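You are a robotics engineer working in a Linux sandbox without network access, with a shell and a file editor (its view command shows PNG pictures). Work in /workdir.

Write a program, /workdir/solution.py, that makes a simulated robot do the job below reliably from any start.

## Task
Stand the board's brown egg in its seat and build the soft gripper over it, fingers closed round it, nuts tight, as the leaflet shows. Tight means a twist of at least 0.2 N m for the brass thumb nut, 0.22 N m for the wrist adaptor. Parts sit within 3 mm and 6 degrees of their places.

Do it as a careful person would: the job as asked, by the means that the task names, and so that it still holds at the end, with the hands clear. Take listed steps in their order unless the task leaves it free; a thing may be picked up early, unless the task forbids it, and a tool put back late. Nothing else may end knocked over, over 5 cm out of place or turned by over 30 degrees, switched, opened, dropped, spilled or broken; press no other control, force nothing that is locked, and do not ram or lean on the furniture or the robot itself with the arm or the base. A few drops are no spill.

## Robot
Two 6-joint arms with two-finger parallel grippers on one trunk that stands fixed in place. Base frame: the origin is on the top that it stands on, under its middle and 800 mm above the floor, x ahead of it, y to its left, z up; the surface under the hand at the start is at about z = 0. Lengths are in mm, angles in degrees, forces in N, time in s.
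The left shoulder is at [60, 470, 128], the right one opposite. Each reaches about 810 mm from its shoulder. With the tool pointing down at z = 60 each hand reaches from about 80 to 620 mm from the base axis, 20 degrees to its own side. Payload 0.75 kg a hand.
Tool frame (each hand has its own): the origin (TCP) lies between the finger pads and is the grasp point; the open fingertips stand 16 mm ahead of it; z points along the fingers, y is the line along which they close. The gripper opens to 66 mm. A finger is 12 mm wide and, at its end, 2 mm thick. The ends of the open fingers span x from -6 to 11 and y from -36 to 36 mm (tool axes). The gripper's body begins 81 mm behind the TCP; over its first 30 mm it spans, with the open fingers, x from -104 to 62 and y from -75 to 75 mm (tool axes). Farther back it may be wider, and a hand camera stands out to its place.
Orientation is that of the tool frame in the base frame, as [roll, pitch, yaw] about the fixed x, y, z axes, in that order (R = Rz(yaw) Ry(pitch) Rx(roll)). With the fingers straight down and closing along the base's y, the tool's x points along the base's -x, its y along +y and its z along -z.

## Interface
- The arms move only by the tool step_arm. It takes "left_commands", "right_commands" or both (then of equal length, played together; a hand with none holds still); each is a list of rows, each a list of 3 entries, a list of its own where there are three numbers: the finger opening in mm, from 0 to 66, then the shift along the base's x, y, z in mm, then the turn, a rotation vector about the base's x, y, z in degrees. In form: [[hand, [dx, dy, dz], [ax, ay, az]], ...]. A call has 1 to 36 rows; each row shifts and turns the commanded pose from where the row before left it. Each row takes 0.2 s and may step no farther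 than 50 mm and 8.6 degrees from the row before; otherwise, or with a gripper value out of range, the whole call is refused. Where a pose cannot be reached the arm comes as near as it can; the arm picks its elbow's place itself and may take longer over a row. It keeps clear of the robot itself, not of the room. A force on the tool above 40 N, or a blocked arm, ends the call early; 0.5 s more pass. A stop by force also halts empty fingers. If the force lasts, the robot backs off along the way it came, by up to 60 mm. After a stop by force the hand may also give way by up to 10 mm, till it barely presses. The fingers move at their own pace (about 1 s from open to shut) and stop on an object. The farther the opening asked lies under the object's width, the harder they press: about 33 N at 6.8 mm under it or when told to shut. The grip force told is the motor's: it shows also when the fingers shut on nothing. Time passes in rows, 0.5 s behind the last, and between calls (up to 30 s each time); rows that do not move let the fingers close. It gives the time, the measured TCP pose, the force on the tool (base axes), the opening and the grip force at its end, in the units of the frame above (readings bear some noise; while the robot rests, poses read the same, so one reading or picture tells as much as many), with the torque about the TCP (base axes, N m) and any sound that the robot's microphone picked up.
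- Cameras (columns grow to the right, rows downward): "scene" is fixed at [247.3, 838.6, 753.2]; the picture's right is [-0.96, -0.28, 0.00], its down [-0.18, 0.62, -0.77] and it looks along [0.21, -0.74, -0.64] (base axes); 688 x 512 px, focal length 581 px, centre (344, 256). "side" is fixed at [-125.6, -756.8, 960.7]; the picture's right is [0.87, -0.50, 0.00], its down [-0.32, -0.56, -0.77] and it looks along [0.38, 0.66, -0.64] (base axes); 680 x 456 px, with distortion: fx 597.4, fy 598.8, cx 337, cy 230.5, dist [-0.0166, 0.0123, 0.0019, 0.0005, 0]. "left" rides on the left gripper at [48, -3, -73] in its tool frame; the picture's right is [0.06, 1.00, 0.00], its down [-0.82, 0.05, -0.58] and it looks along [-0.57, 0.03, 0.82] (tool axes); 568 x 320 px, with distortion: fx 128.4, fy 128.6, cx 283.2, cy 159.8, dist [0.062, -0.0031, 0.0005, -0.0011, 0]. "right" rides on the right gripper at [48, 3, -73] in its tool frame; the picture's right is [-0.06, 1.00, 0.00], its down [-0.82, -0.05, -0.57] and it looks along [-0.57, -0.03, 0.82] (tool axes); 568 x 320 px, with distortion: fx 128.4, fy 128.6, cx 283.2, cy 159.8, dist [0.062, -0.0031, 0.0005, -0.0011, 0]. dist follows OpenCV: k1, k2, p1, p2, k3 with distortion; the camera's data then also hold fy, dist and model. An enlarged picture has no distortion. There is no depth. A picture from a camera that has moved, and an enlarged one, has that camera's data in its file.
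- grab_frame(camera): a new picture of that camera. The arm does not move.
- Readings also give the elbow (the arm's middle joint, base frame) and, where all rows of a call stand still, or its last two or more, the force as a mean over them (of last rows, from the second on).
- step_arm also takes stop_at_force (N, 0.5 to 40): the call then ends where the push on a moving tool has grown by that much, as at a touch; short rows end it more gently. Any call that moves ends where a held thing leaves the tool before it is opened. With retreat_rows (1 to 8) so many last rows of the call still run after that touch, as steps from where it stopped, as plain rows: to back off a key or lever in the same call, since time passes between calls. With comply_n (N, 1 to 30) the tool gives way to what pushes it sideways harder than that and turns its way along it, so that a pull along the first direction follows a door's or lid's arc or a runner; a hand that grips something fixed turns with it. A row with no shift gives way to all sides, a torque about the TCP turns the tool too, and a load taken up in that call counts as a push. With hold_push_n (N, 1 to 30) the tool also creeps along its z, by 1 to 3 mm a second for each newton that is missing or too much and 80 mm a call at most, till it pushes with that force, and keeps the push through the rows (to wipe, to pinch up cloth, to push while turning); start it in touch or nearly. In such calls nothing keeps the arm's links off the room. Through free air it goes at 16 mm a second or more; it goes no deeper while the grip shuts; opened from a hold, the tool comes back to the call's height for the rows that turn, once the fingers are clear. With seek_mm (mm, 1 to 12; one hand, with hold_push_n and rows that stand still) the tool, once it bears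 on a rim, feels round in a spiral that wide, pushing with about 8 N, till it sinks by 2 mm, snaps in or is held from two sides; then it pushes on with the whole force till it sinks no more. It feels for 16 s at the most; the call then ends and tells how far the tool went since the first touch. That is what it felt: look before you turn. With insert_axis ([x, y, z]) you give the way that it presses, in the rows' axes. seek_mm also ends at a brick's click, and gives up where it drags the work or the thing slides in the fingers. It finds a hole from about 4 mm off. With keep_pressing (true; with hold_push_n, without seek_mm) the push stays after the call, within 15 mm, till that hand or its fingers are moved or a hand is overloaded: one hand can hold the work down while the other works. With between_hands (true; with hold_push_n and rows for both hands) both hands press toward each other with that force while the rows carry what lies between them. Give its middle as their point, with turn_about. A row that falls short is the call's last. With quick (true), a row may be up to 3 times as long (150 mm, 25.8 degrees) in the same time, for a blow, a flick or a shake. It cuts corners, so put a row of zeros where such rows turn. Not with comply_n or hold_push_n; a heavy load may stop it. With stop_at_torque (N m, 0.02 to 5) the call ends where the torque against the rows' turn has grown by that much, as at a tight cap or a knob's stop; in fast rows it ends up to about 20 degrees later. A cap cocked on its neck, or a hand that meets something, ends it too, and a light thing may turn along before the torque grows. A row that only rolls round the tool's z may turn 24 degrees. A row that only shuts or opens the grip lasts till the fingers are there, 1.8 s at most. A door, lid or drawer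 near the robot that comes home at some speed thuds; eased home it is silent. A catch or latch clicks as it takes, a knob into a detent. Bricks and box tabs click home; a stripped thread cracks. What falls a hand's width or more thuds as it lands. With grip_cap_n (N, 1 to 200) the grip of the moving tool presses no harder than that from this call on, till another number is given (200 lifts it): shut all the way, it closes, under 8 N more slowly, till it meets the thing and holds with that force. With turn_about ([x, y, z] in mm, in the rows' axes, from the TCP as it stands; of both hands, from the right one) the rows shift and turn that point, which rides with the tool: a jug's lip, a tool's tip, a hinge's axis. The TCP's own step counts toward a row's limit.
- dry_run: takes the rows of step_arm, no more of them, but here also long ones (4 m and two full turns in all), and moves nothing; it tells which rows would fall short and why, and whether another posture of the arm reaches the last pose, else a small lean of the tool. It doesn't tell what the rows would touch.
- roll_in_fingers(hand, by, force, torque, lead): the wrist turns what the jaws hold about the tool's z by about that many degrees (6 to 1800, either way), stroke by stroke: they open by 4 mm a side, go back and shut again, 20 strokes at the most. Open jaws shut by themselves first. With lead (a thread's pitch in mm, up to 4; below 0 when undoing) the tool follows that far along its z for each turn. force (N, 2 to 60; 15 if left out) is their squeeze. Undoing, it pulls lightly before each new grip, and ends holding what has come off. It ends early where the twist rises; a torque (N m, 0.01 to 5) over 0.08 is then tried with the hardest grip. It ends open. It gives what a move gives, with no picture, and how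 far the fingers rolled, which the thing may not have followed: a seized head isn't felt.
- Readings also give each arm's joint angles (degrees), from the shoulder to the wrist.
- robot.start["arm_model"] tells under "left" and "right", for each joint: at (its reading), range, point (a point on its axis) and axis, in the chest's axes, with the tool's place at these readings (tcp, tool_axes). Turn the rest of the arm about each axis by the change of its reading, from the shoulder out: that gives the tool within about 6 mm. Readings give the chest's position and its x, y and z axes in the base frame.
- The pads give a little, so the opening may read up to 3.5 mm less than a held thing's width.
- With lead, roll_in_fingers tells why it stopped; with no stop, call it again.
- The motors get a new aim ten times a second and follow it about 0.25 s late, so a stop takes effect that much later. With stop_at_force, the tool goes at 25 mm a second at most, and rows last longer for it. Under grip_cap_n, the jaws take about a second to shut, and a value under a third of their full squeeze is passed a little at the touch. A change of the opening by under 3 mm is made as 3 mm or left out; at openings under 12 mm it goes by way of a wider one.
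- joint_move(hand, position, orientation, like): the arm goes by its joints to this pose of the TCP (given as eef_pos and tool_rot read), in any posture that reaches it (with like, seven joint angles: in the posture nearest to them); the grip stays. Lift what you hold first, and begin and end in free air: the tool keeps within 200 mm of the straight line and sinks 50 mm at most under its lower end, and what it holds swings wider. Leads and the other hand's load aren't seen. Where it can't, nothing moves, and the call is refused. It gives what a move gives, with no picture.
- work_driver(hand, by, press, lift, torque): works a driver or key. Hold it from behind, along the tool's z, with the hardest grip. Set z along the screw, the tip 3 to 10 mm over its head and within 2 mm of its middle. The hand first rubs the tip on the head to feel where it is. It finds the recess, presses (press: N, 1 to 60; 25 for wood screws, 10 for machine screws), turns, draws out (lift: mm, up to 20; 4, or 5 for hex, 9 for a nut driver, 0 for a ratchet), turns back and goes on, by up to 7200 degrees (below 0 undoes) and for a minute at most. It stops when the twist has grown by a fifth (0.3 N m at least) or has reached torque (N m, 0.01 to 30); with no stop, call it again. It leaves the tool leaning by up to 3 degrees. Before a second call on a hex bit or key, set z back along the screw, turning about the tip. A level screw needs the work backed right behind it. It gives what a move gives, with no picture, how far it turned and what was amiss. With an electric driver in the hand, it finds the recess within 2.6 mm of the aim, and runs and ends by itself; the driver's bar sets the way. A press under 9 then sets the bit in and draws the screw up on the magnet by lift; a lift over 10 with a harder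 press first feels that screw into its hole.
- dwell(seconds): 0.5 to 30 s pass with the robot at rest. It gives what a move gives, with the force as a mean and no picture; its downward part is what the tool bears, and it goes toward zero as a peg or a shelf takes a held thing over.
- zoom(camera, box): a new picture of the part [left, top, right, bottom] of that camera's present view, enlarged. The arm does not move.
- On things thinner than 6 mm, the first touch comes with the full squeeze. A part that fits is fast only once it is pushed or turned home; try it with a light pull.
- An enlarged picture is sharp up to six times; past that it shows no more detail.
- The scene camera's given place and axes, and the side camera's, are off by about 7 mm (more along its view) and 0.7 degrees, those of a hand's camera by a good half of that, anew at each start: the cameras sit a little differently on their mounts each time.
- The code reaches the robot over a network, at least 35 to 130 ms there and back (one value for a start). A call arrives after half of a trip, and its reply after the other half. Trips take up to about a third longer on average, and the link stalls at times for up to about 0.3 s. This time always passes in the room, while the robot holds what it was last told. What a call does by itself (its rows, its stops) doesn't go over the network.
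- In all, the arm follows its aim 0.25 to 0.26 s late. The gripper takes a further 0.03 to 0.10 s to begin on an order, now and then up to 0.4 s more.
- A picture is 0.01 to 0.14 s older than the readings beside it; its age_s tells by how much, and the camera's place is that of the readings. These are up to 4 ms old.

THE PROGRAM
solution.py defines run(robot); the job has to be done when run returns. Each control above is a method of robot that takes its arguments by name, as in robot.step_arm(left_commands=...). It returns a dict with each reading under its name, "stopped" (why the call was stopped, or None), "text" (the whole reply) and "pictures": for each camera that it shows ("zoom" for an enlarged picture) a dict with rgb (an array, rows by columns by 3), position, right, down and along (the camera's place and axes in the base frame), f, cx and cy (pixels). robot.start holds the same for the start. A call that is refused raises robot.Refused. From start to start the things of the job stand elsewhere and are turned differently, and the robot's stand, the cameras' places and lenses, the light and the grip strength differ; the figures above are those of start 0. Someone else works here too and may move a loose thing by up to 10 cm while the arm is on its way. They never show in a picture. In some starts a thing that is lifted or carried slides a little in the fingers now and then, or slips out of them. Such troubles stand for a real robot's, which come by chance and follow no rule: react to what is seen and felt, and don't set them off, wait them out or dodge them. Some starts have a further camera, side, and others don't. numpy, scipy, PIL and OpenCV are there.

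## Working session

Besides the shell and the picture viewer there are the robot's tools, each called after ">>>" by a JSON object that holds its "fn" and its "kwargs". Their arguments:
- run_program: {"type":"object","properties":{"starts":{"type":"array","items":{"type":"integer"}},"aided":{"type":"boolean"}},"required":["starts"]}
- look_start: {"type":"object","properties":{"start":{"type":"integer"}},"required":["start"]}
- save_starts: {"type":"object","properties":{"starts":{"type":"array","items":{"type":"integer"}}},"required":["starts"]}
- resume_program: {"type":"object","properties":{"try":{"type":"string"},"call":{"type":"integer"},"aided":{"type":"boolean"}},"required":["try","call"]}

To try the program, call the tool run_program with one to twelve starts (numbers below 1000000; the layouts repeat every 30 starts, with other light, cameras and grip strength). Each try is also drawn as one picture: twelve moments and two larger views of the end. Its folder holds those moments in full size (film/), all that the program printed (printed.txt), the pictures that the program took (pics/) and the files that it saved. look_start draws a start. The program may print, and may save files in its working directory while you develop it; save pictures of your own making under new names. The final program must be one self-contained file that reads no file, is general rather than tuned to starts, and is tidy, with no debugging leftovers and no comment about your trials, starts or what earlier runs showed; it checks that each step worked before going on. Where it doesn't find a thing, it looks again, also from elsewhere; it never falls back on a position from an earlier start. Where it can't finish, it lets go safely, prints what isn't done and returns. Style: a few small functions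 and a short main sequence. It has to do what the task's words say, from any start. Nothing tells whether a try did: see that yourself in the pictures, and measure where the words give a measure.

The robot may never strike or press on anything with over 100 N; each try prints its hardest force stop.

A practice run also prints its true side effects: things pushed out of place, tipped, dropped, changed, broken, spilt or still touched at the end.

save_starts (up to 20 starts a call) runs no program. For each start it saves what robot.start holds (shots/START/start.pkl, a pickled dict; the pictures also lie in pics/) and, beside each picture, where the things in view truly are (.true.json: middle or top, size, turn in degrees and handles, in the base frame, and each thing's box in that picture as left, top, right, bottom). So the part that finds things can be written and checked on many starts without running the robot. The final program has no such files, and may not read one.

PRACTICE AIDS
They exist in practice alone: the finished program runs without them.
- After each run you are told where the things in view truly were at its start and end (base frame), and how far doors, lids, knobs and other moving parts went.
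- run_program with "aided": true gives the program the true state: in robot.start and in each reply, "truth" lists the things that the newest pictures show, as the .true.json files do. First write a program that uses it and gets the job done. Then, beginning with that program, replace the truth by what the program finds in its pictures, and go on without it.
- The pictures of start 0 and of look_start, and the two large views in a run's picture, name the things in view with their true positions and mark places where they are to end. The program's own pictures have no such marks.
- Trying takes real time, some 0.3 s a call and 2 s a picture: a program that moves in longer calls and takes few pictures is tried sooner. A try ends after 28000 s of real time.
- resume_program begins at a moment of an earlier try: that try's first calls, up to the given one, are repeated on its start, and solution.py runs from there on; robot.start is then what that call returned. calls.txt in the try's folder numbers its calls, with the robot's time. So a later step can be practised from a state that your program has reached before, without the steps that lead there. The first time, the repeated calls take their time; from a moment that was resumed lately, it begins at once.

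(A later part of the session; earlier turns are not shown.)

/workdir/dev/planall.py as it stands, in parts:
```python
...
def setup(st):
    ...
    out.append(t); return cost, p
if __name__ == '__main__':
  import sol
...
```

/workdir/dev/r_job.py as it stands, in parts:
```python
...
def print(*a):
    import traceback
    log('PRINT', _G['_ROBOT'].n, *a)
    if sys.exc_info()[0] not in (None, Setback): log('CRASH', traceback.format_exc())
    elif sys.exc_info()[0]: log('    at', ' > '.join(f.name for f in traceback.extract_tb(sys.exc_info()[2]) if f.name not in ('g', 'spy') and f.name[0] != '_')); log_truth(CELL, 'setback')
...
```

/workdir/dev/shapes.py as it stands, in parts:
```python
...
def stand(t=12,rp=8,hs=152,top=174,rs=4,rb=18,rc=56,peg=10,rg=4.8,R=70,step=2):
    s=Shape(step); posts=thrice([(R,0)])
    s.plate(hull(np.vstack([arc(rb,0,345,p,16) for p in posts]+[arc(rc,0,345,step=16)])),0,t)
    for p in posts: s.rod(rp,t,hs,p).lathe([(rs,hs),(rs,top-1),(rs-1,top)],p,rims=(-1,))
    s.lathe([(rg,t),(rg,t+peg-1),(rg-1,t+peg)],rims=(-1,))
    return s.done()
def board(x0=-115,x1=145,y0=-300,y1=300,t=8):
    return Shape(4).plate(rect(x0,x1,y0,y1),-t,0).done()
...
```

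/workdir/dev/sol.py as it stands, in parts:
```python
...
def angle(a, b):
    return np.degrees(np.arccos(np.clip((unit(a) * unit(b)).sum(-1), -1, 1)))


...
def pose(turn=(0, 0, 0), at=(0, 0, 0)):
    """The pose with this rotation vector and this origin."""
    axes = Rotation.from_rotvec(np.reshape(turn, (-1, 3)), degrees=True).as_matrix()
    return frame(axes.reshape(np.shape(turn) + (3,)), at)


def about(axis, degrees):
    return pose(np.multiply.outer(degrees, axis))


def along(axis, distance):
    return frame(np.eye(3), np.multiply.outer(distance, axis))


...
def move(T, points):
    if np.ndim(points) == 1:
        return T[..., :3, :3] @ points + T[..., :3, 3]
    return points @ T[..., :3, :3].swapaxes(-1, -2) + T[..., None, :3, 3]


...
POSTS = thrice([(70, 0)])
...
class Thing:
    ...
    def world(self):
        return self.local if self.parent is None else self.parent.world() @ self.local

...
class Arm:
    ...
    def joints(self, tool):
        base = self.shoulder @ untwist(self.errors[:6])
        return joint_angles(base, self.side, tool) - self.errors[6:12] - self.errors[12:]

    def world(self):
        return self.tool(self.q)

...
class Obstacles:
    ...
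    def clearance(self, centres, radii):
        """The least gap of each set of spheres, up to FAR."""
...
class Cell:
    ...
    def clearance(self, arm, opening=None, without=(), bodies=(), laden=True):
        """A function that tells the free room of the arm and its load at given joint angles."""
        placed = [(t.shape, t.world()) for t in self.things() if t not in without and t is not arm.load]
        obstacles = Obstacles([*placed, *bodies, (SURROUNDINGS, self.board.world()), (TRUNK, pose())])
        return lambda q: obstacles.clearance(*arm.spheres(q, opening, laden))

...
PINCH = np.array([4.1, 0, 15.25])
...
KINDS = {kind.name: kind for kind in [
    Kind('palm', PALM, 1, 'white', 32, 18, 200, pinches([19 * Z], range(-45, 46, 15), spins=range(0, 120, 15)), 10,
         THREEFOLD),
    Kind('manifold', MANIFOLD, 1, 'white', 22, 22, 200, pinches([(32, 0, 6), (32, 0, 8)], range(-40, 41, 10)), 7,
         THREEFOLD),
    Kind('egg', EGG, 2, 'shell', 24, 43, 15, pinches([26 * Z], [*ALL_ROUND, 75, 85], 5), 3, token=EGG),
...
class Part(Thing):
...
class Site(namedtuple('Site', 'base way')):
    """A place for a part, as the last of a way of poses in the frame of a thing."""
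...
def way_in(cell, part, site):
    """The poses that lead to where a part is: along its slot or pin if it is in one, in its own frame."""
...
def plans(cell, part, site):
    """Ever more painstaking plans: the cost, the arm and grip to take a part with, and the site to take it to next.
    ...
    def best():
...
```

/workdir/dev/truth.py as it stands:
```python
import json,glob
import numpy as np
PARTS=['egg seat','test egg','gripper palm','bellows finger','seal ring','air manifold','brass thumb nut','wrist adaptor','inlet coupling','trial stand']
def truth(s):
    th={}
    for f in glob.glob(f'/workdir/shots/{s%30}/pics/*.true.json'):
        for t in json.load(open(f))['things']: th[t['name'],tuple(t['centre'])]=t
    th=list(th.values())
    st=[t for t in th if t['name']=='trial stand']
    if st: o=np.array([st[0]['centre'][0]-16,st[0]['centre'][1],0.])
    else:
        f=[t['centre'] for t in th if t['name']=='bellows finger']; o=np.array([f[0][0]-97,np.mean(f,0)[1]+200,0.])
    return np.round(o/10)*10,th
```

```bash
cd /workdir; for s in 99 101 103 112 115 119 90 97 95 92 98; do echo "== $s"; grep -E "tighten|^screw" runs/047_start$s/log.txt | sed -E 's/\[[-0-9.,]+ F[-0-9,]+ T[-0-9.]+\/([-0-9.]+) w[0-9.]+\]/\1/g' | cut -c1-130 | awk '/^screw/{print last; print n" tightens; "$0; n=0; next}{last=$0; n++}'; done
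```

```text
== 99
    tighten 562 True 0.31 0.32 0.38 0.42 0.45 0.50
1 tightens; screw nut calls 299-568 t 783 cpu 28.3 
    tighten 731 True 0.47 0.48
1 tightens; screw nut calls 648-737 t 1017 cpu 2.6 
    tighten 983 True 0.41 0.45 0.44 0.43 0.28 0.22 0.27 0.26 0.29 0.36 0.36 0.39
1 tightens; screw nut calls 885-989 t 1370 cpu 3.0 
    tighten 1735 True 0.35 0.26 0.34 0.43 0.49
1 tightens; screw adaptor calls 1629-1741 t 2170 cpu 5.9 
== 101
    tighten 537 True 0.32 0.31 0.37 0.38 0.50
1 tightens; screw nut calls 357-543 t 692 cpu 10.4 
    tighten 712 True 0.37 0.44 0.49
1 tightens; screw nut calls 632-718 t 950 cpu 3.6 
    tighten 954 True 0.20 0.20 0.21 0.25 0.26 0.27 0.31 0.33 0.36 0.41 0.43 0.47
1 tightens; screw nut calls 832-960 t 1281 cpu 5.3 
== 103
    tighten 455 True 0.42 0.44 0.40 0.43 0.32 0.35 0.27 0.30 0.28 0.24 0.20 0.20
1 tightens; screw nut calls 361-461 t 600 cpu 5.3 
    tighten 605 True 0.23 0.31 0.34 0.34 0.38 0.44 0.45 0.45 0.49
1 tightens; screw nut calls 519-611 t 831 cpu 4.4 
    tighten 770 True 0.30 0.33 0.36 0.40 0.45 0.45 0.43 0.44 0.42 0.39 0.35 0.31
1 tightens; screw nut calls 683-776 t 1054 cpu 3.1 
    tighten 1489 True 0.52
1 tightens; screw adaptor calls 1440-1495 t 1797 cpu 2.1 
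== 112
    tighten 528 True 0.48
1 tightens; screw nut calls 332-534 t 721 cpu 19.2 
    tighten 767 True 0.48
1 tightens; screw nut calls 597-773 t 1042 cpu 6.2 
    tighten 962 True 0.40 0.52
1 tightens; screw nut calls 877-968 t 1316 cpu 3.1 
    tighten 2383 True 0.43 0.38 0.47 0.44 0.38 0.39 0.36 0.33 0.33 0.17 0.23 0.19
1 tightens; screw adaptor calls 2309-2387 t 2754 cpu 4.3 
== 115
    tighten 527 True 0.26 0.27 0.37 0.38 0.40 0.42 0.48
1 tightens; screw nut calls 339-533 t 762 cpu 14.8 
    tighten 736 True 0.28 0.33 0.34 0.35 0.38 0.39 0.44 0.46 0.46 0.54
1 tightens; screw nut calls 596-740 t 1072 cpu 6.1 
    tighten 937 True 0.41 0.51
1 tightens; screw nut calls 849-943 t 1377 cpu 3.1 
    tighten 1778 True 0.40 0.43 0.50
1 tightens; screw adaptor calls 1694-1784 t 2295 cpu 7.9 
== 119
    tighten 513 True 0.32 0.32 0.25 0.35 0.27 0.27 0.26 0.30 0.33 0.36 0.36 0.47
1 tightens; screw nut calls 363-519 t 710 cpu 8.2 
    tighten 671 True 0.32 0.31 0.40 0.41 0.44 0.49
1 tightens; screw nut calls 588-677 t 953 cpu 3.4 
    tighten 851 True 0.29 0.27 0.25 0.18 0.23 0.30 0.32 0.35 0.37 0.43 0.43 0.53
1 tightens; screw nut calls 762-857 t 1216 cpu 2.8 
    tighten 1761 True 0.49
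2 tightens; screw adaptor calls 1681-1765 t 2208 cpu 3.9 
== 90
    tighten 632 True 0.27 0.42 0.39 0.44 0.43 0.44 0.38 0.35 0.35 0.35 0.27 0.23
1 tightens; screw nut calls 491-636 t 899 cpu 11.3 
    tighten 789 True 0.34 0.47 0.51
1 tightens; screw nut calls 700-795 t 1132 cpu 2.8 
    tighten 1001 True 0.33 0.40 0.44 0.48
1 tightens; screw nut calls 888-1007 t 1434 cpu 5.1 
== 97
    tighten 510 True 0.46 0.48
4 tightens; screw nut calls 360-514 t 661 cpu 9.1 
    tighten 676 True 0.24 0.28 0.29 0.29 0.37 0.37 0.49
1 tightens; screw nut calls 591-682 t 916 cpu 2.9 
    tighten 838 True 0.47 0.38 0.45 0.39 0.38 0.29 0.23 0.32 0.27 0.19 0.20
1 tightens; screw nut calls 746-844 t 1154 cpu 3.0 
    tighten 2315 True 0.38 0.59
9 tightens; screw adaptor calls 2220-2319 t 2596 cpu 3.8 
    tighten 2368 True 0.40 0.37 0.37 0.37 0.38 0.39 0.27 0.32 0.19 0.23 0.18 0.31
1 tightens; screw adaptor calls 2340-2374 t 2654 cpu 1.7 
    tighten 2413 True 0.42 0.54
1 tightens; screw adaptor calls 2394-2417 t 2693 cpu 1.5 
== 95
    tighten 1082 True 0.58 0.48 0.50 0.44 0.42 0.37 0.36 0.21 0.26 0.19 0.18
27 tightens; screw nut calls 347-1086 t 1214 cpu 31.8 
    tighten 1404 True 0.56 0.53 0.48 0.42 0.44 0.40 0.38 0.27 0.33 0.24 0.15 0.16
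4 tightens; screw nut calls 1166-1410 t 1616 cpu 8.6 
    tighten 1640 True 0.39 0.69 0.58 0.16 0.21 -0.09 -0.09
2 tightens; screw nut calls 1534-1646 t 1938 cpu 2.8 
== 92
    tighten 556 True 0.42 0.49 0.56 0.52 0.47 0.46 0.42 0.39 0.36 0.32 0.31 0.25
3 tightens; screw nut calls 335-562 t 688 cpu 14.9 
    tighten 1404 False 0.28 0.01 0.09
42 tightens; screw nut calls 647-1409 SETBACK the fingers missed the nut
    tighten 1517 False 0.09 0.08 0.10
8 tightens; screw nut calls 1423-1523 SETBACK the left hand met something
== 98
    tighten 984 False 0.09 0.06 0.06
15 tightens; screw nut calls 634-993 SETBACK the fingers missed the nut
    tighten 1913 False 0.48 0.49 0.44 0.45 0.45 0.39 0.29 0.30 0.25 0.22 0.22 0.19
56 tightens; screw nut calls 1007-1913 SETBACK the nut does not get tight
    tighten 3153 False 0.53 0.47 0.41 0.37 0.36 0.35 0.35 0.25 0.28 0.20 0.15
80 tightens; screw nut calls 1926-3153 SETBACK the nut does not get tight
```

```bash
cd /workdir; awk '/^FIT finger 1/{p=1} /^FIT finger 2/{p=0} p' runs/047_start90/log.txt | cut -c1-260 | head -60; grep TRUTH runs/047_start90/log.txt | cut -c1-300 | head -8
```

```text
FIT finger 1
easiest calls 1009-1009 t 1434 cpu 1.3 finger [ 100. -256.  130.] tilt 0 right theta 0 tilt 0 rest [  92.8 -256.   122.     0.     0.   180. ]
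easiest calls 1009-1009 t 1434 cpu 0.4 finger [ 100. -256.  130.] tilt 0 right theta 0 tilt 0 rest [  92.8 -256.   122.     0.     0.   180. ]
   see 1013 right board False score 0.62 seen 365 sur 7 / score 0.62 seen 364 sur 5 / score 0.59 seen 366 sur 14 step [ 5.   3.3  0.1  0.2 -1.  -1. ] doubt [1.7 1.3 1.3 0.2 0.2 0.2]
   see 1013 right palm True score 0.71 seen 13 sur 1 step [-0.1  0.5  1.2  0.1 -0.1  0. ] doubt [1.3 0.9 1.3 0.2 0.2 0.2]
   see 1013 right stand True score 0.64 seen 69 sur 0 step [ 0.5 -0.  -0.   0.  -0.1 -0. ] doubt [0.9 0.8 0.5 0.1 0.2 0.2]
   see 1014 right finger True score 0.72 seen 197 sur 3 step [ 0.8 -0.3  4.9 -0.8 -1.   0.4] doubt [3.2 3.2 3.1 5.  5.  5. ]
   see 1018 right board False score 0.64 seen 371 sur 7 / score 0.64 seen 371 sur 5 / score 0.60 seen 373 sur 15 step [ 4.3  3.2 -0.2  0.3 -1.  -1. ] doubt [1.3 1.1 1.1 0.2 0.2 0.2]
   see 1018 right stand True score 0.69 seen 53 sur 0 step [ 0.   0.4  0.5  0.1 -0.  -0. ] doubt [1.3 1.1 1.1 0.2 0.2 0.2]
   see 1019 right finger True score 0.65 seen 189 sur 1 step [ 0.  -0.2 -0.2 -0.   0.1  0.1] doubt [0.6 0.6 1.1 0.3 0.2 0.3]
    pinch 1021-1022 [-0.7 -0.6  0.7  1.5 -1.4  0. ] w 17.8 q [  36.3   26.9   62.6    1.6   86.7 -145.4]
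pick finger calls 1009-1022 t 1458 cpu 3.0 back 50 width 17.8 off [ 1.2 -0.4  0.6 -1.5 -1.4  0. ]
   see 1033 right finger True score 0.67 seen 180 sur 3 step [-0.6 -0.  -2.1  0.5  0.5 -0.7] doubt [1.3 0.3 1.3 2.  4.  2. ]
draw_out calls 1022-1033 t 1467 cpu 0.5 
   see 1035 right board None score 0.56 seen 140 sur 1 / score 0.57 seen 141 sur 6 / score 0.59 seen 137 sur 3 step [2.7 2.1 0.4 0.1 0.3 0.8] doubt [1.5 1.2 1.3 0.2 0.2 0.2]
   see 1035 right stand True score 0.75 seen 112 sur 2 step [-0.7 -1.4 -1.5 -0.2  0.   0.1] doubt [1.4 1.2 1.3 0.2 0.2 0.2]
   see 1036 right finger True score 0.72 seen 144 sur 22 step [ 0.3  0.3 -1.6  0.6 -2.2  0.8] doubt [0.2 0.1 0.5 0.2 0.2 0.3]
   see 1036 right board None score 0.61 seen 174 sur 3 / score 0.60 seen 174 sur 3 / score 0.62 seen 173 sur 4 step [-1.7  1.2  2.1  0.2 -0.  -0. ] doubt [0.4 0.7 0.5 0.1 0.1 0.2]
    watch 1036 None False [46.  -2.1  1.1  0.9 -2.3  0.7] F [-5.  -4.  -2.3] stand [-6.7 -4.4  0.3  0.1 -0.3 -6.3]
   see 1038 right board None score 0.60 seen 148 sur 5 / score 0.60 seen 148 sur 3 / score 0.53 seen 136 sur 3 step [ 3.4  1.7  0.3 -0.1  0.3  0.3] doubt [0.5 0.7 0.6 0.1 0.1 0.2]
   see 1038 right stand True score 0.68 seen 142 sur 0 step [-0.1  0.1  0.   0.   0.   0. ] doubt [0.3 0.6 0.5 0.1 0.1 0.1]
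   see 1039 right finger True score 0.73 seen 143 sur 4 step [-0.2  0.2 -0.9  0.3 -0.4  0.1] doubt [0.2 0.1 0.5 0.2 0.2 0.3]
   see 1039 right board None score 0.59 seen 174 sur 2 / score 0.59 seen 174 sur 2 / score 0.60 seen 173 sur 3 step [-1.3  1.   1.6  0.2 -0.   0. ] doubt [0.4 0.7 0.5 0.1 0.1 0.2]
    watch 1039 None False [45.8 -1.5  0.3  1.2 -2.8  0.7] F [-4.4 -3.7 -1.8] stand [-6.7 -4.4  0.3  0.1 -0.3 -6.3]
bring calls 1033-1043 t 1483 cpu 3.6 
release calls 1048-1054 t 1493 cpu 0.1 
put_down calls 1033-1054 t 1493 cpu 3.7 
easiest calls 1054-1054 t 1493 cpu 0.3 finger [  92.  -254.7  132.1] tilt 1 right theta 40 tilt 40 rest None
   see 1057 right board False score 0.67 seen 286 sur 17 / score 0.67 seen 284 sur 13 / score 0.67 seen 283 sur 5 step [ 1.8  2.8 -3.3 -0.1 -0.2 -0.5] doubt [1.8 1.3 1.5 0.2 0.2 0.3]
   see 1057 right palm True score 0.77 seen 12 sur 1 step [-0.2 -0.4 -1.  -0.1  0.   0. ] doubt [1.5 1.  1.4 0.2 0.2 0.3]
   see 1057 right stand True score 0.66 seen 55 sur 1 step [ 1.3 -0.5 -0.7 -0.1 -0.1 -0. ] doubt [1.7 1.1 0.8 0.1 0.2 0.3]
   see 1058 right finger True score 0.80 seen 152 sur 37 step [-0.2  5.4 -2.2 17.1  1.  -0.8] doubt [1.9 1.8 1.8 3.  3.  3. ]
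   see 1062 right board False score 0.60 seen 350 sur 22 / score 0.61 seen 350 sur 19 / score 0.64 seen 422 sur 8 step [-4.9  3.2 -0.6  0.5 -0.1  1.2] doubt [1.5 1.2 1.3 0.2 0.2 0.3]
   see 1062 right palm True score 0.72 seen 16 sur 0 step [-0.   0.   0.2  0.  -0.   0. ] doubt [1.2 0.9 1.3 0.2 0.2 0.2]
   see 1062 right stand True score 0.67 seen 30 sur 0 step [ 0.3 -0.3 -0.2 -0.  -0.  -0. ] doubt [1.4 1.  0.6 0.1 0.2 0.2]
   see 1063 right finger True score 0.72 seen 179 sur 10 step [ 0.2 -0.5 -0.8 -0.1 -0.8  0.8] doubt [0.6 0.9 0.8 0.3 0.3 0.4]
    pinch 1065-1070 [ 0.9  0.5  0.   0.4 -0.2  0.2] w 13.8 q [ 28.   19.4  78.7  23.5  71.  -67.6]
pick finger calls 1054-1070 t 1512 cpu 3.4 back 50 width 13.8 off [-0.3  0.1  0.3  0.3 -0.4  0. ]
    lead 1077 right bearing [ 5.3  9.4  8.   8.9 10.  10.6] F [15.4 -1.1 -3.3] q [ 30.6  11.8  89.5  22.5  67.4 -65.1]
    press 1079 1 {} went [ 3.7  1.9 -0.1] err [ 128.5 -179.8  -35.2    1.5  -28.7 -161.5] F [ 0.1 -6.8 -8.5] mean [1.6, -6.88, -5.9] w 14.0 t 3.1 
    press 1080 1 {} went [-0.   0.5  0.1] err [ 128.3 -179.3  -35.1    1.4  -28.5 -161.4] F [ 2.9 -6.9 -5.8] mean [1.71, -6.38, -5.84] w 14.0 t 3.1 
    lead 1080 right bearing [14.8 14.8  4.4  1.7] F [ 2.9 -6.9 -5.8] q [ 32.1  11.6  89.   21.3  69.3 -63.9]
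draw_out calls 1070-1080 SETBACK the right hand met something
PRINT 1080 Once more: the right hand met something.
    at fit > fetch > draw_out > glide > lead
    TRUTH setback seat [-25, 6, 49] y-112 t0; egg [-26, 7, 83] y-4 t12; palm [-12, 4, 203] y-100 t0; nut [-49, 72, 190] y-108 t0; nut [44, -6, 190] y94 t0; nut [-70, -47, 190] y-121 t0
   see 1081 scene board False score 0.54 seen 443 sur 15 / score 0.54 seen 443 sur 10 / score 0.65 seen 440 sur 5 / score 0.65 seen 441 sur 1 step [-3.5  9.3  0.2 -0.1 -0.4 -0. ] doubt [0.7 0.8 0.4 0.1 0.1 0.2]
   see 1082 side board False score 0.54 seen 467 sur 28 / score 0.54 seen 467 sur 14 / score 0.59 seen 452 sur 3 / score 0.59 seen 451 sur 0 step [-3.   8.8 -0.5  0.  -0.2  0.1] doubt [0.7 0.8 0.4 0.1 0.1 0.2]
   see 1084 side palm True score 0.28 seen 179 sur 11 / score 0.36 seen 181 sur 6 / score 0.77 seen 226 sur 5 step [-25.7   0.8   0.5   0.2  -0.1  -4.1] doubt [0.6 0.6 0.4 0.1 0.1 0.2]
   see 1084 side stand True score 0.87 seen 9 sur 1 step [ 1.   0.7 -0.  -0.  -0.2 -1.4] doubt [2.6 3.5 1.2 0.6 0.6 2. ]
    press 1087 1 {} went [ 0.2  0.5 -0. ] err [ 125.1 -179.1  -34.6    1.3  -28.5 -161. ] F [ 2.5 -2.9 -6.4] mean [3.02, -4.06, -6.24] w 13.9 t 3.1 
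    press 1088 1 {} went [0.7 0.  0.1] err [ 125.8 -178.8  -34.6    1.5  -28.3 -161. ] F [ 4.6 -2.9 -4.7] mean [3.38, -3.48, -5.32] w 13.9 t 3.0 
    lead 1088 right bearing [14.4 14.4  3.1  1.3] F [ 4.6 -2.9 -4.7] q [ 32.3  11.4  89.2  21.4  69.3 -64.1]
draw_out calls 1085-1088 SETBACK the right hand met something
unload calls 1084-1088 SETBACK the right hand met something
recover calls 1080-1088 SETBACK the right hand met something
PRINT 1088 Once more: the right hand met something.
    at fit > recover > unload > draw_out > glide > lead
    TRUTH setback palm [10, 1, 203] y-101 t0; nut [-26, 70, 190] y-109 t0; nut [66, -9, 190] y94 t0; nut [-48, -49, 190] y-121 t0
   see 1089 scene board True score 0.65 seen 439 sur 8 step [ 2.4  9.7  0.1 -0.1 -0.4  0.1] doubt [5.2 5.2 1.  0.2 0.2 1.2]
    TRUTH setback seat [-35, 102, 41] y-46 t88; stand [376, 100, 110] y-90 t0
    TRUTH inspect seat [-15, -16, 49] y-103 t0; stand [376, 99, 110] y-90 t0
    TRUTH inspect seat [-16, -16, 49] y-102 t0; egg [-16, -16, 83] y2 t4; stand [376, 99, 110] y-90 t0
    TRUTH inspect seat [-16, -16, 49] y-102 t0; egg [-17, -16, 83] y3 t4; palm [-4, -15, 203] y-90 t0; stand [376, 100, 110] y-90 t0
    TRUTH inspect seat [-16, -17, 49] y-103 t0; egg [-17, -16, 83] y3 t10; palm [-3, -17, 203] y-91 t0; nut [54, -17, 190] y104 t0; stand [379, 96, 110] y-91 t0
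    TRUTH inspect seat [-15, -16, 49] y-103 t0; egg [-17, -15, 83] y4 t11; palm [-3, -16, 203] y-91 t0; nut [-50, 46, 190] y-99 t0; nut [54, -16, 190] y104 t0; stand [381, 92, 110] y-91 t0
    TRUTH inspect seat [-17, -14, 49] y-108 t0; egg [-19, -14, 83] y0 t12; palm [-5, -16, 203] y-96 t0; nut [-46, 50, 190] y-104 t0; nut [52, -21, 190] y98 t0; nut [-59, -71, 190] y-117 t0; stand [374, 80, 110] y-96 t0
    TRUTH setback seat [-25, 6, 49] y-112 t0; egg [-26, 7, 83] y-4 t12; palm [-12, 4, 203] y-100 t0; nut [-49, 72, 190] y-108 t0; nut [44, -6, 190] y94 t0; nut [-70, -47, 190] y-121 t0
```

View /workdir/runs/047_start90/film.png

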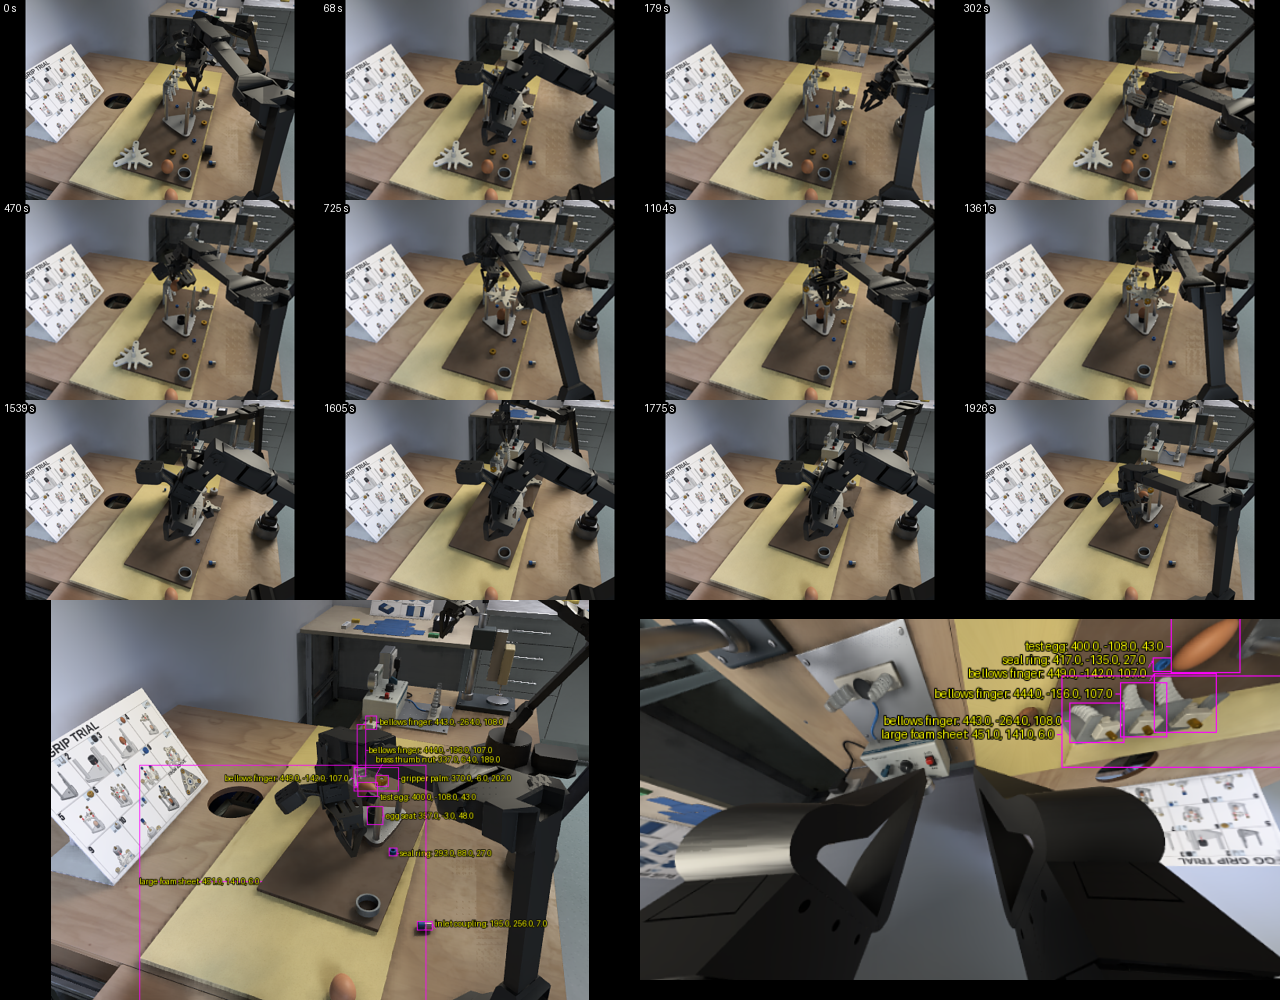

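```bash
cd /workdir; awk '/^FIT finger 2/{p=1} /^CRASH/{p=0} p' runs/047_start101/log.txt | grep -v "see .* \(stand\|palm\) True\|TRUTH" | cut -c1-230 | head -64; cd dev; sed -n '/^def finger_shape/,/^$/p' ../src/b_shapes.py
```

```text
FIT finger 2
easiest calls 1085-1085 t 1375 cpu 1.4 finger [ 100. -144.  130.] tilt 1 right theta 20 tilt 20 rest [  92.8 -256.   122.     0.     0.   180. ]
easiest calls 1085-1085 t 1375 cpu 0.7 finger [ 100. -144.  130.] tilt 1 right theta 20 tilt 20 rest [  92.8 -256.   122.     0.     0.   180. ]
   see 1088 right board True score 0.65 seen 262 sur 36 / score 0.76 seen 259 sur 11 step [-1.8  0.6 -1.7  0.1 -0.1 -0.4] doubt [1.4 1.6 1.1 0.2 0.2 0.2]
   see 1089 right finger True score 0.76 seen 161 sur 12 step [-0.7 -3.8  9.2  4.9 -0.5  0.2] doubt [3.1 3.1 3.  5.  5.  5. ]
   see 1093 right board True score 0.76 seen 225 sur 3 step [ 0.5  0.2 -0.6  0.1 -0.1  0.1] doubt [1.3 1.1 1.1 0.2 0.2 0.2]
   see 1094 right finger True score 0.58 seen 159 sur 33 / score 0.75 seen 157 sur 1 step [-0.7  0.2 -2.3  1.9  0.5  0.2] doubt [0.2 0.4 0.7 0.3 0.3 0.3]
    pinch 1096-1099 [-0.2  0.8 -0.7 -0.5 -0.4 -0. ] w 13.6 q [ 33.   27.4  66.   25.1  73.1 -58.6]
pick finger calls 1085-1099 t 1395 cpu 1.4 back 50 width 13.6 off [ 0.7 -0.1 -1.  -0.4 -0.5  0.1]
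   see 1110 right finger True score 0.81 seen 185 sur 20 step [ 0.3  2.2 -3.4 -8.3 -1.  -1.4] doubt [0.3 1.3 1.2 4.  2.  2. ]
draw_out calls 1099-1110 t 1403 cpu 0.4 
   see 1112 right board True score 0.73 seen 266 sur 9 step [-0.7 -0.7  1.8 -0.1  0.1  0.1] doubt [1.6 1.3 1.1 0.2 0.2 0.3]
   see 1113 right finger True score 0.83 seen 134 sur 4 step [-0.2  0.3 -0.4  0.1  0.3  0.2] doubt [0.1 0.3 0.3 0.2 0.2 0.3]
   see 1113 right board True score 0.76 seen 279 sur 5 step [-0.3  0.1  0.6  0.1 -0.1  0.1] doubt [0.5 0.2 0.4 0.1 0.1 0.1]
    watch 1113 None True [41.6  3.5  1.9  0.9 -0.6 -0.4] F [0.4 0.8 2.7] stand [ 1.8 -1.3  0.2 -0.1 -0.4 -0.4]
   see 1115 right board True score 0.75 seen 253 sur 3 step [-0.   0.   0.6  0.   0.  -0. ] doubt [0.5 0.3 0.4 0.1 0.1 0.1]
   see 1116 right finger True score 0.84 seen 133 sur 1 step [-0.1  0.2 -0.2  0.4  0.2  0.2] doubt [0.1 0.3 0.2 0.3 0.2 0.3]
   see 1116 right board True score 0.76 seen 277 sur 1 step [-0.2 -0.1  0.  -0.  -0.   0. ] doubt [0.3 0.2 0.3 0.1 0.  0.1]
    watch 1116 None True [44.7  0.2  1.1  1.5 -0.2 -0.2] F [2.1 0.9 0.8] stand [ 1.8 -1.3  0.2 -0.1 -0.4 -0.4]
bring calls 1110-1120 t 1416 cpu 0.6 
release calls 1125-1129 t 1424 cpu 0.0 
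put_down calls 1110-1129 t 1424 cpu 0.7 
easiest calls 1129-1129 t 1424 cpu 0.7 finger [  92.7 -255.5  131. ] tilt 1 right theta 20 tilt 19 rest [  92.8 -144.   122.     0.     0.   180. ]
   see 1134 right board True score 0.67 seen 335 sur 7 step [ 1.5 -0.1  1.8  0.1 -0.4 -0.1] doubt [1.5 1.3 1.3 0.2 0.2 0.2]
   see 1135 right finger True score 0.83 seen 111 sur 0 step [-0.1  0.7  0.2  0.3  0.8  0.8] doubt [1.7 1.7 1.7 3.  3.  3. ]
   see 1139 right board True score 0.68 seen 382 sur 4 step [ 0.9  0.3  0.7  0.1 -0.3  0.1] doubt [1.  0.9 1.1 0.1 0.1 0.2]
   see 1140 right finger True score 0.83 seen 113 sur 3 step [-0.1  0.2 -0.2  0.1  0.3  0.3] doubt [0.3 0.3 0.9 0.3 0.3 0.3]
    pinch 1142-1145 [ 0.2  0.2 -0.2 -0.  -0.4 -0.5] w 17.8 q [  37.2   11.6   89.3  -11.1   64.6 -136. ]
pick finger calls 1129-1145 t 1445 cpu 0.8 back 50 width 17.8 off [ 0.1  0.1 -0.2  0.2  0.4 -0.5]
   see 1156 right finger True score 0.76 seen 103 sur 6 step [ 0.4  0.2 -2.7  0.8  0.4  0.2] doubt [1.3 0.3 1.2 2.  4.  2. ]
draw_out calls 1145-1156 t 1453 cpu 0.4 
   see 1158 right board True score 0.80 seen 341 sur 10 step [ 1.3 -0.3  0.5 -0.1 -0.4  0.1] doubt [1.1 1.  1.1 0.2 0.2 0.2]
   see 1159 right finger True score 0.82 seen 50 sur 0 step [ 0.1  0.  -0.3  0.2 -0.   0.1] doubt [0.1 0.1 0.6 0.3 0.3 0.3]
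   see 1159 right palm None score 0.54 seen 19 sur 1 step [-0.1  0.1  0.   0.  -0.1 -0.2] doubt [0.4 0.9 0.5 0.4 0.3 0.5]
   see 1159 right board True score 0.80 seen 353 sur 6 step [ 0.   0.1 -0.3 -0.  -0.2  0. ] doubt [1.  1.  0.4 0.1 0.1 0.2]
    watch 1159 None True [45.7 -2.1 -0.9 -0.1 -0.4  0.3] F [1.6 0.7 2.9] stand [ 2.4 -0.9  0.3  0.  -0.1 -1.7]
   see 1161 right board True score 0.79 seen 347 sur 1 step [-0.  -0.2 -0.2 -0.  -0.   0. ] doubt [0.4 0.4 0.5 0.1 0.1 0.1]
   see 1161 right palm None score 0.46 seen 11 sur 0 step [ 0.1  0.1  0.1  0.  -0.   0.1] doubt [0.4 0.7 0.4 0.4 0.3 0.4]
   see 1162 right finger True score 0.81 seen 52 sur 1 step [ 0.2  0.  -0.3  0.2 -0.1  0.2] doubt [0.2 0.1 0.6 0.4 0.5 0.4]
   see 1162 right board True score 0.79 seen 360 sur 2 step [ 0.1 -0.  -0.1 -0.  -0.1  0. ] doubt [0.1 0.1 0.2 0.  0.1 0. ]
    watch 1162 None True [45.2  2.  -1.3  1.  -0.4 -0.3] F [-3.4 -4.5 -1.3] stand [ 2.2 -0.9  0.3  0.   0.  -1.4]
bring calls 1156-1166 t 1462 cpu 1.4 
release calls 1168-1174 t 1468 cpu 0.0 
put_down calls 1156-1174 t 1468 cpu 1.5 
easiest calls 1174-1174 t 1468 cpu 0.2 finger [  92.9 -144.1  132.5] tilt 0 left theta 60 tilt 60 rest None
   see 1178 left board True score 0.71 seen 327 sur 11 step [-0.5 -0.2  0.6 -0.3  0.2  0.3] doubt [1.2 1.2 0.9 0.2 0.2 0.2]
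   see 1178 left stand False score 0.49 seen 18 sur 0 step [ 0.1 -0.  -0.  -0.  -0.  -0. ] doubt [0.4 0.4 0.3 0.1 0.1 0.3]
   see 1179 left finger True score 0.80 seen 240 sur 3 step [-0.9  0.7 -2.5 -0.8 -1.5  0.7] doubt [1.7 1.7 1.7 3.  3.  3. ]
   see 1183 left board True score 0.68 seen 329 sur 5 step [-0.5 -0.8  0.4 -0.2  0.1  0.2] doubt [0.9 0.9 0.8 0.2 0.1 0.2]
   see 1184 left finger True score 0.80 seen 240 sur 0 step [-0.  -0.  -0.   0.1  0.1  0.1] doubt [0.4 0.2 0.3 0.2 0.2 0.3]
    pinch 1186-1192 [ 0.7  0.2 -2.6 -0.2 -0.1 -0.4] w 17.8 q [ 65.6  53.3  32.6 -47.5  62.1  64.1]
pick finger calls 1174-1192 SETBACK the fingers missed the finger
PRINT 1192 Once more: the fingers missed the finger.
    at fit > fetch > pick > pinch > pinch
   see 1193 scene board True score 0.78 seen 439 sur 22 step [-2.   0.4 -0.3  0.1  0.2  0.2] doubt [0.5 0.5 0.5 0.1 0.1 0.1]
   see 1194 side board True score 0.68 seen 459 sur 3 step [ 0.2  0.2 -0.2  0.  -0.1 -0. ] doubt [0.3 0.3 0.4 0.  0.1 0.1]
recover calls 1192-1200 t 1496 cpu 0.7 
easiest calls 1200-1200 t 1496 cpu 0.4 finger [ 100. -200.  130.] tilt 0 left theta 60 tilt 60 rest None
easiest calls 1200-1200 t 1496 cpu 0.6 finger [ 100. -200.  130.] tilt 0 left theta 60 tilt 60 rest None
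   see 1203 left board True score 0.79 seen 185 sur 7 step [ 0.3 -0.1  1.6 -0.1  0.2 -0.1] doubt [1.4 1.3 0.8 0.2 0.2 0.3]
   see 1204 left finger True score 0.75 seen 157 sur 0 step [-0.2 -1.  -0.2  0.2  0.7  0.2] doubt [3.1 3.1 3.  5.  5.  5. ]
   see 1208 left board True score 0.77 seen 174 sur 6 step [ 0.3 -0.2  1.2 -0.   0.  -0.1] doubt [1.  0.8 0.7 0.1 0.2 0.2]
   see 1209 left finger True score 0.78 seen 113 sur 2 step [ 0.1  0.1 -0.3 -0.1 -0.2 -0. ] doubt [0.3 0.7 0.4 0.3 0.2 0.3]
    pinch 1211-1217 [-0.5  1.3 -3.5 -0.6  0.4 -0. ] w 13.6 q [ 50.1  54.8  30.9  35.4  42.6 -36.5]
def finger_shape():
    """The head, barb and flange of a bellows finger. The bellows hang below and curl toward -x."""
    shape = Shape().plate(rect(-10.7, 10.7, -13.5, 13.5), 0, 16, 'white').pin(4, 16, 35, 'brass', taper=(1.5, 3))
    shape.plate(rect(-10.3, 10.3, -9.7, 9.7), -17, -9.5, 'white').block(rect(-10, 10, -6, 6), -9.5, 0)
    spine = [(0, -17), (0, -40), (-2, -63), (-6, -86), (-12, -107)]
    for ends in zip(spine, spine[1:]):
        shape.solid([(x + dx, y, z) for x, z in ends for dx in (-9, 10) for y in (-10, 10)], 'white')
    return shape.done(8)
```

```bash
cd /workdir; grep -h "^easiest.*finger\|^FIT finger" runs/047_start{99,103,112,115,119,97,95}/log.txt | uniq -f 7 | sed 's/easiest calls [0-9-]* t [0-9]* cpu [0-9.]* finger//' | awk '!/FIT/{k=$0; if(k==last) next; last=k} {print}' | cut -c1-140 | head -70; cd dev; export OMP_NUM_THREADS=1; cat > planfin.py <<'EOF'
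from planall import *
import sys
def show(c, p, arm, grip, site):
    T = p.world() @ grip; q = arm.joints(T); w = way_in(c, p, site)
    room = min(c.clearance(arm, 32, [p], laden=False)(arm.joints(p.world() @ w @ grip)))
    return '%s %s lean%.0f from%.0f q3 %.0f room%.0f' % (arm.name[0], 'barb' if move(grip, PINCH)[2] > 16 else 'head', angle(T[:3,2], -Z), np.degrees(np.arctan2(-T[1,2], -T[0,2])), q[2], room)
def run_one(st, shift, order=(180,60,-60)):
    c = setup(st); c.parts = c.parts[:3]; c.stand.local = pose(shift[2]*Z, (*shift[:2], 0)); out = []
    def put(name, base, T):
        p = Part(c, KINDS[name], base.world() @ T); p.parent, p.local, p.placed = base, T, True; return p
    put('seat', c.stand, along(Z,12)); put('egg', c.stand, along(Z,31.7)); palm = put('palm', c.stand, along(Z,152))
    for post in POSTS: put('nut', c.stand, pose(at=(*post,160)))
    slot = pose(at=np.array([(90, 0, 8.7), (69, 0, 8.7), (40, 0, 8.7)]))
    for b in order:
        site = Site(palm, about(Z,b) @ slot); parts = [p for p in c.parts[:3] if not p.placed]; opts = []
        for pains, (enough, more) in enumerate(zip((16, 19, np.inf), zip(*[plans(c, p, site) for p in parts]))):
            opts += [(*m, pains) for m in more]; best = min(opts, key=lambda o: o[0])
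            if best[0] < enough: break
        cost, arm, grip, stop, p, pains = best
        t = '%d: %.0f%s y%.0f %s' % (b, cost, '' if stop is site else 'D', p.local[1,3], show(c,p,arm,grip,site) if np.isfinite(cost) else '')
        p.parent, p.local, p.placed = palm, site.way[-1], True
        if stop is site and np.isfinite(cost): t += ' > q3 %.0f' % arm.joints(site.world() @ grip)[:,2].min()
        out.append(t)
    print(st, c.board.world()[:2,3], shift, ' | '.join(out), flush=True)
if __name__ == '__main__':
  for st in (2, 9, 11, 0, 13, 20, 8, 10):
    for shift in ((0,0,0), (10,-10,-10)): run_one(st, shift)
EOF
python3 planfin.py
```

```text
FIT finger 1
 [ 100. -256.  130.] tilt 0 right theta 30 tilt 30 rest None
FIT finger 2
 [ 100. -200.  130.] tilt 0 right theta 40 tilt 40 rest None
FIT finger 3
 [ 100. -144.  130.] tilt 0 right theta 30 tilt 30 rest None
FIT finger 1
 [ 100. -144.  130.] tilt 0 left theta 20 tilt 20 rest None
FIT finger 2
 [ 100. -200.  130.] tilt 0 left theta 30 tilt 30 rest None
FIT finger 3
 [ 100. -256.  130.] tilt 0 left theta 30 tilt 30 rest None
FIT finger 1
 [ 100. -256.  130.] tilt 0 right theta 10 tilt 10 rest None
FIT finger 2
 [ 100. -200.  130.] tilt 0 right theta 30 tilt 30 rest None
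FIT finger 3
 [ 100. -144.  130.] tilt 0 right theta 30 tilt 30 rest None
FIT finger 1
 [ 100. -256.  130.] tilt 0 right theta 30 tilt 30 rest None
FIT finger 2
 [ 100. -200.  130.] tilt 1 right theta 30 tilt 29 rest None
FIT finger 3
 [ 100. -144.  130.] tilt 1 right theta 40 tilt 40 rest None
FIT finger 1
 [ 100. -256.  130.] tilt 0 right theta 30 tilt 30 rest None
FIT finger 2
 [ 100. -200.  130.] tilt 0 right theta 40 tilt 40 rest None
 [ 21.4  35.5 167. ] tilt 2 left theta 20 tilt 18 rest None
FIT finger 3
 [ 100. -144.  130.] tilt 0 right theta 30 tilt 30 rest None
FIT finger 1
 [ 100. -256.  130.] tilt 0 right theta 0 tilt 0 rest [  92.8 -256.   122.     0.     0.   180. ]
 [  91.3 -255.8  129.1] tilt 1 right theta 40 tilt 41 rest None
FIT finger 2
 [ 100. -144.  130.] tilt 0 left theta 40 tilt 40 rest None
FIT finger 3
 [ 100. -200.  130.] tilt 0 right theta 30 tilt 30 rest None
FIT finger 1
 [ 100. -256.  130.] tilt 0 right theta 30 tilt 30 rest None
FIT finger 2
 [ 100. -200.  130.] tilt 0 right theta 30 tilt 30 rest None
FIT finger 3
 [ 100. -144.  130.] tilt 0 right theta 30 tilt 30 rest None
2 [360. -50.] (0, 0, 0) 180: 8 y-256 r head lean0 from-180 q3 81 room6 > q3 54 | 60: 9 y-200 r head lean30 from-180 q3 102 room3 > q3 55 | -60: 8 y-144 r head lean30 from-90 q3 87 room3 > q3 90
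2 [360. -50.] (10, -10, -10) 180: 8 y-256 r head lean30 from90 q3 70 room3 > q3 90 | 60: 9 y-200 r head lean30 from-180 q3 102 room3 > q3 56 | -60: 8 y-144 r head lean30 from-90 q3 87 room3 > q3 90
9 [360.   0.] (0, 0, 0) 180: 9 y-256 r head lean30 from90 q3 59 room3 > q3 78 | 60: 12 y-200 r barb lean40 from-180 q3 100 room17 > q3 51 | -60: 8 y-144 r head lean30 from-90 q3 80 room3 > q3 78
9 [360.   0.] (10, -10, -10) 180: 9 y-256 r head lean30 from90 q3 59 room3 > q3 79 | 60: 10 y-200 r head lean30 from-180 q3 94 room3 > q3 32 | -60: 8 y-144 r head lean30 from-90 q3 80 room3 > q3 78
11 [360.  50.] (0, 0, 0) 180: 13 y-256 r head lean20 from90 q3 50 room4 > q3 47 | 60: 14 y-200 l barb lean60 from105 q3 40 room5 > q3 105 | -60: 9 y-144 r head lean30 from-90 q3 72 room3 > q3 64
11 [360.  50.] (10, -10, -10) 180: 13 y-256 r head lean20 from90 q3 50 room4 > q3 49 | 60: 14 y-200 l barb lean60 from105 q3 40 room5 > q3 106 | -60: 9 y-144 r head lean30 from-90 q3 72 room3 > q3 63
0 [360. 100.] (0, 0, 0) 180: 17D y-256 r head lean0 from-0 q3 57 room6 | 60: 11 y-144 l head lean40 from90 q3 43 room0 > q3 107 | -60: 9 y-200 r head lean40 from-90 q3 81 room2 > q3 59
0 [360. 100.] (10, -10, -10) 180: 17D y-256 r head lean0 from-0 q3 57 room6 | 60: 11 y-144 l head lean40 from90 q3 43 room1 > q3 104 | -60: 9 y-200 r head lean40 from-90 q3 81 room2 > q3 57
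13 [360. 250.] (0, 0, 0) 180: 8 y-144 l head lean20 from180 q3 67 room4 > q3 87 | 60: 9 y-200 l head lean30 from180 q3 61 room3 > q3 93 | -60: 10 y-256 l head lean30 from90 q3 45 room3 > q3 57
13 [360. 250.] (10, -10, -10) 180: 8 y-144 l head lean20 from180 q3 67 room4 > q3 82 | 60: 9 y-200 l head lean30 from180 q3 61 room3 > q3 93 | -60: 12 y-256 l barb lean40 from165 q3 57 room19 > q3 96
20 [310.   0.] (0, 0, 0) 180: 8 y-256 r head lean30 from90 q3 73 room3 > q3 85 | 60: 9 y-200 r head lean30 from-180 q3 103 room3 > q3 47 | -60: 8 y-144 r head lean30 from-90 q3 92 room3 > q3 85
20 [310.   0.] (10, -10, -10) 180: 9 y-256 r head lean30 from90 q3 74 room3 > q3 84 | 60: 9 y-200 r head lean30 from-180 q3 103 room3 > q3 49 | -60: 8 y-144 r head lean30 from-90 q3 92 room3 > q3 84
8 [310.  50.] (0, 0, 0) 180: 10 y-256 r head lean20 from90 q3 66 room4 > q3 58 | 60: 11 y-144 l head lean40 from90 q3 41 room0 > q3 103 | -60: 8 y-200 r head lean30 from-90 q3 93 room3 > q3 71
8 [310.  50.] (10, -10, -10) 180: 11 y-256 r head lean30 from90 q3 61 room3 > q3 71 | 60: 12 y-144 l head lean40 from90 q3 41 room1 > q3 101 | -60: 8 y-200 r head lean30 from-90 q3 93 room3 > q3 70
10 [310. 100.] (0, 0, 0) 180: 16D y-256 r head lean0 from-0 q3 71 room6 | 60: 10 y-144 l head lean30 from90 q3 45 room3 > q3 104 | -60: 9 y-200 r head lean30 from-90 q3 86 room3 > q3 53
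10 [310. 100.] (10, -10, -10) 180: 16D y-256 r head lean0 from-0 q3 71 room6 | 60: 10 y-144 l head lean30 from90 q3 45 room3 > q3 101 | -60: 9 y-200 r head lean30 from-90 q3 86 room3 > q3 51
```

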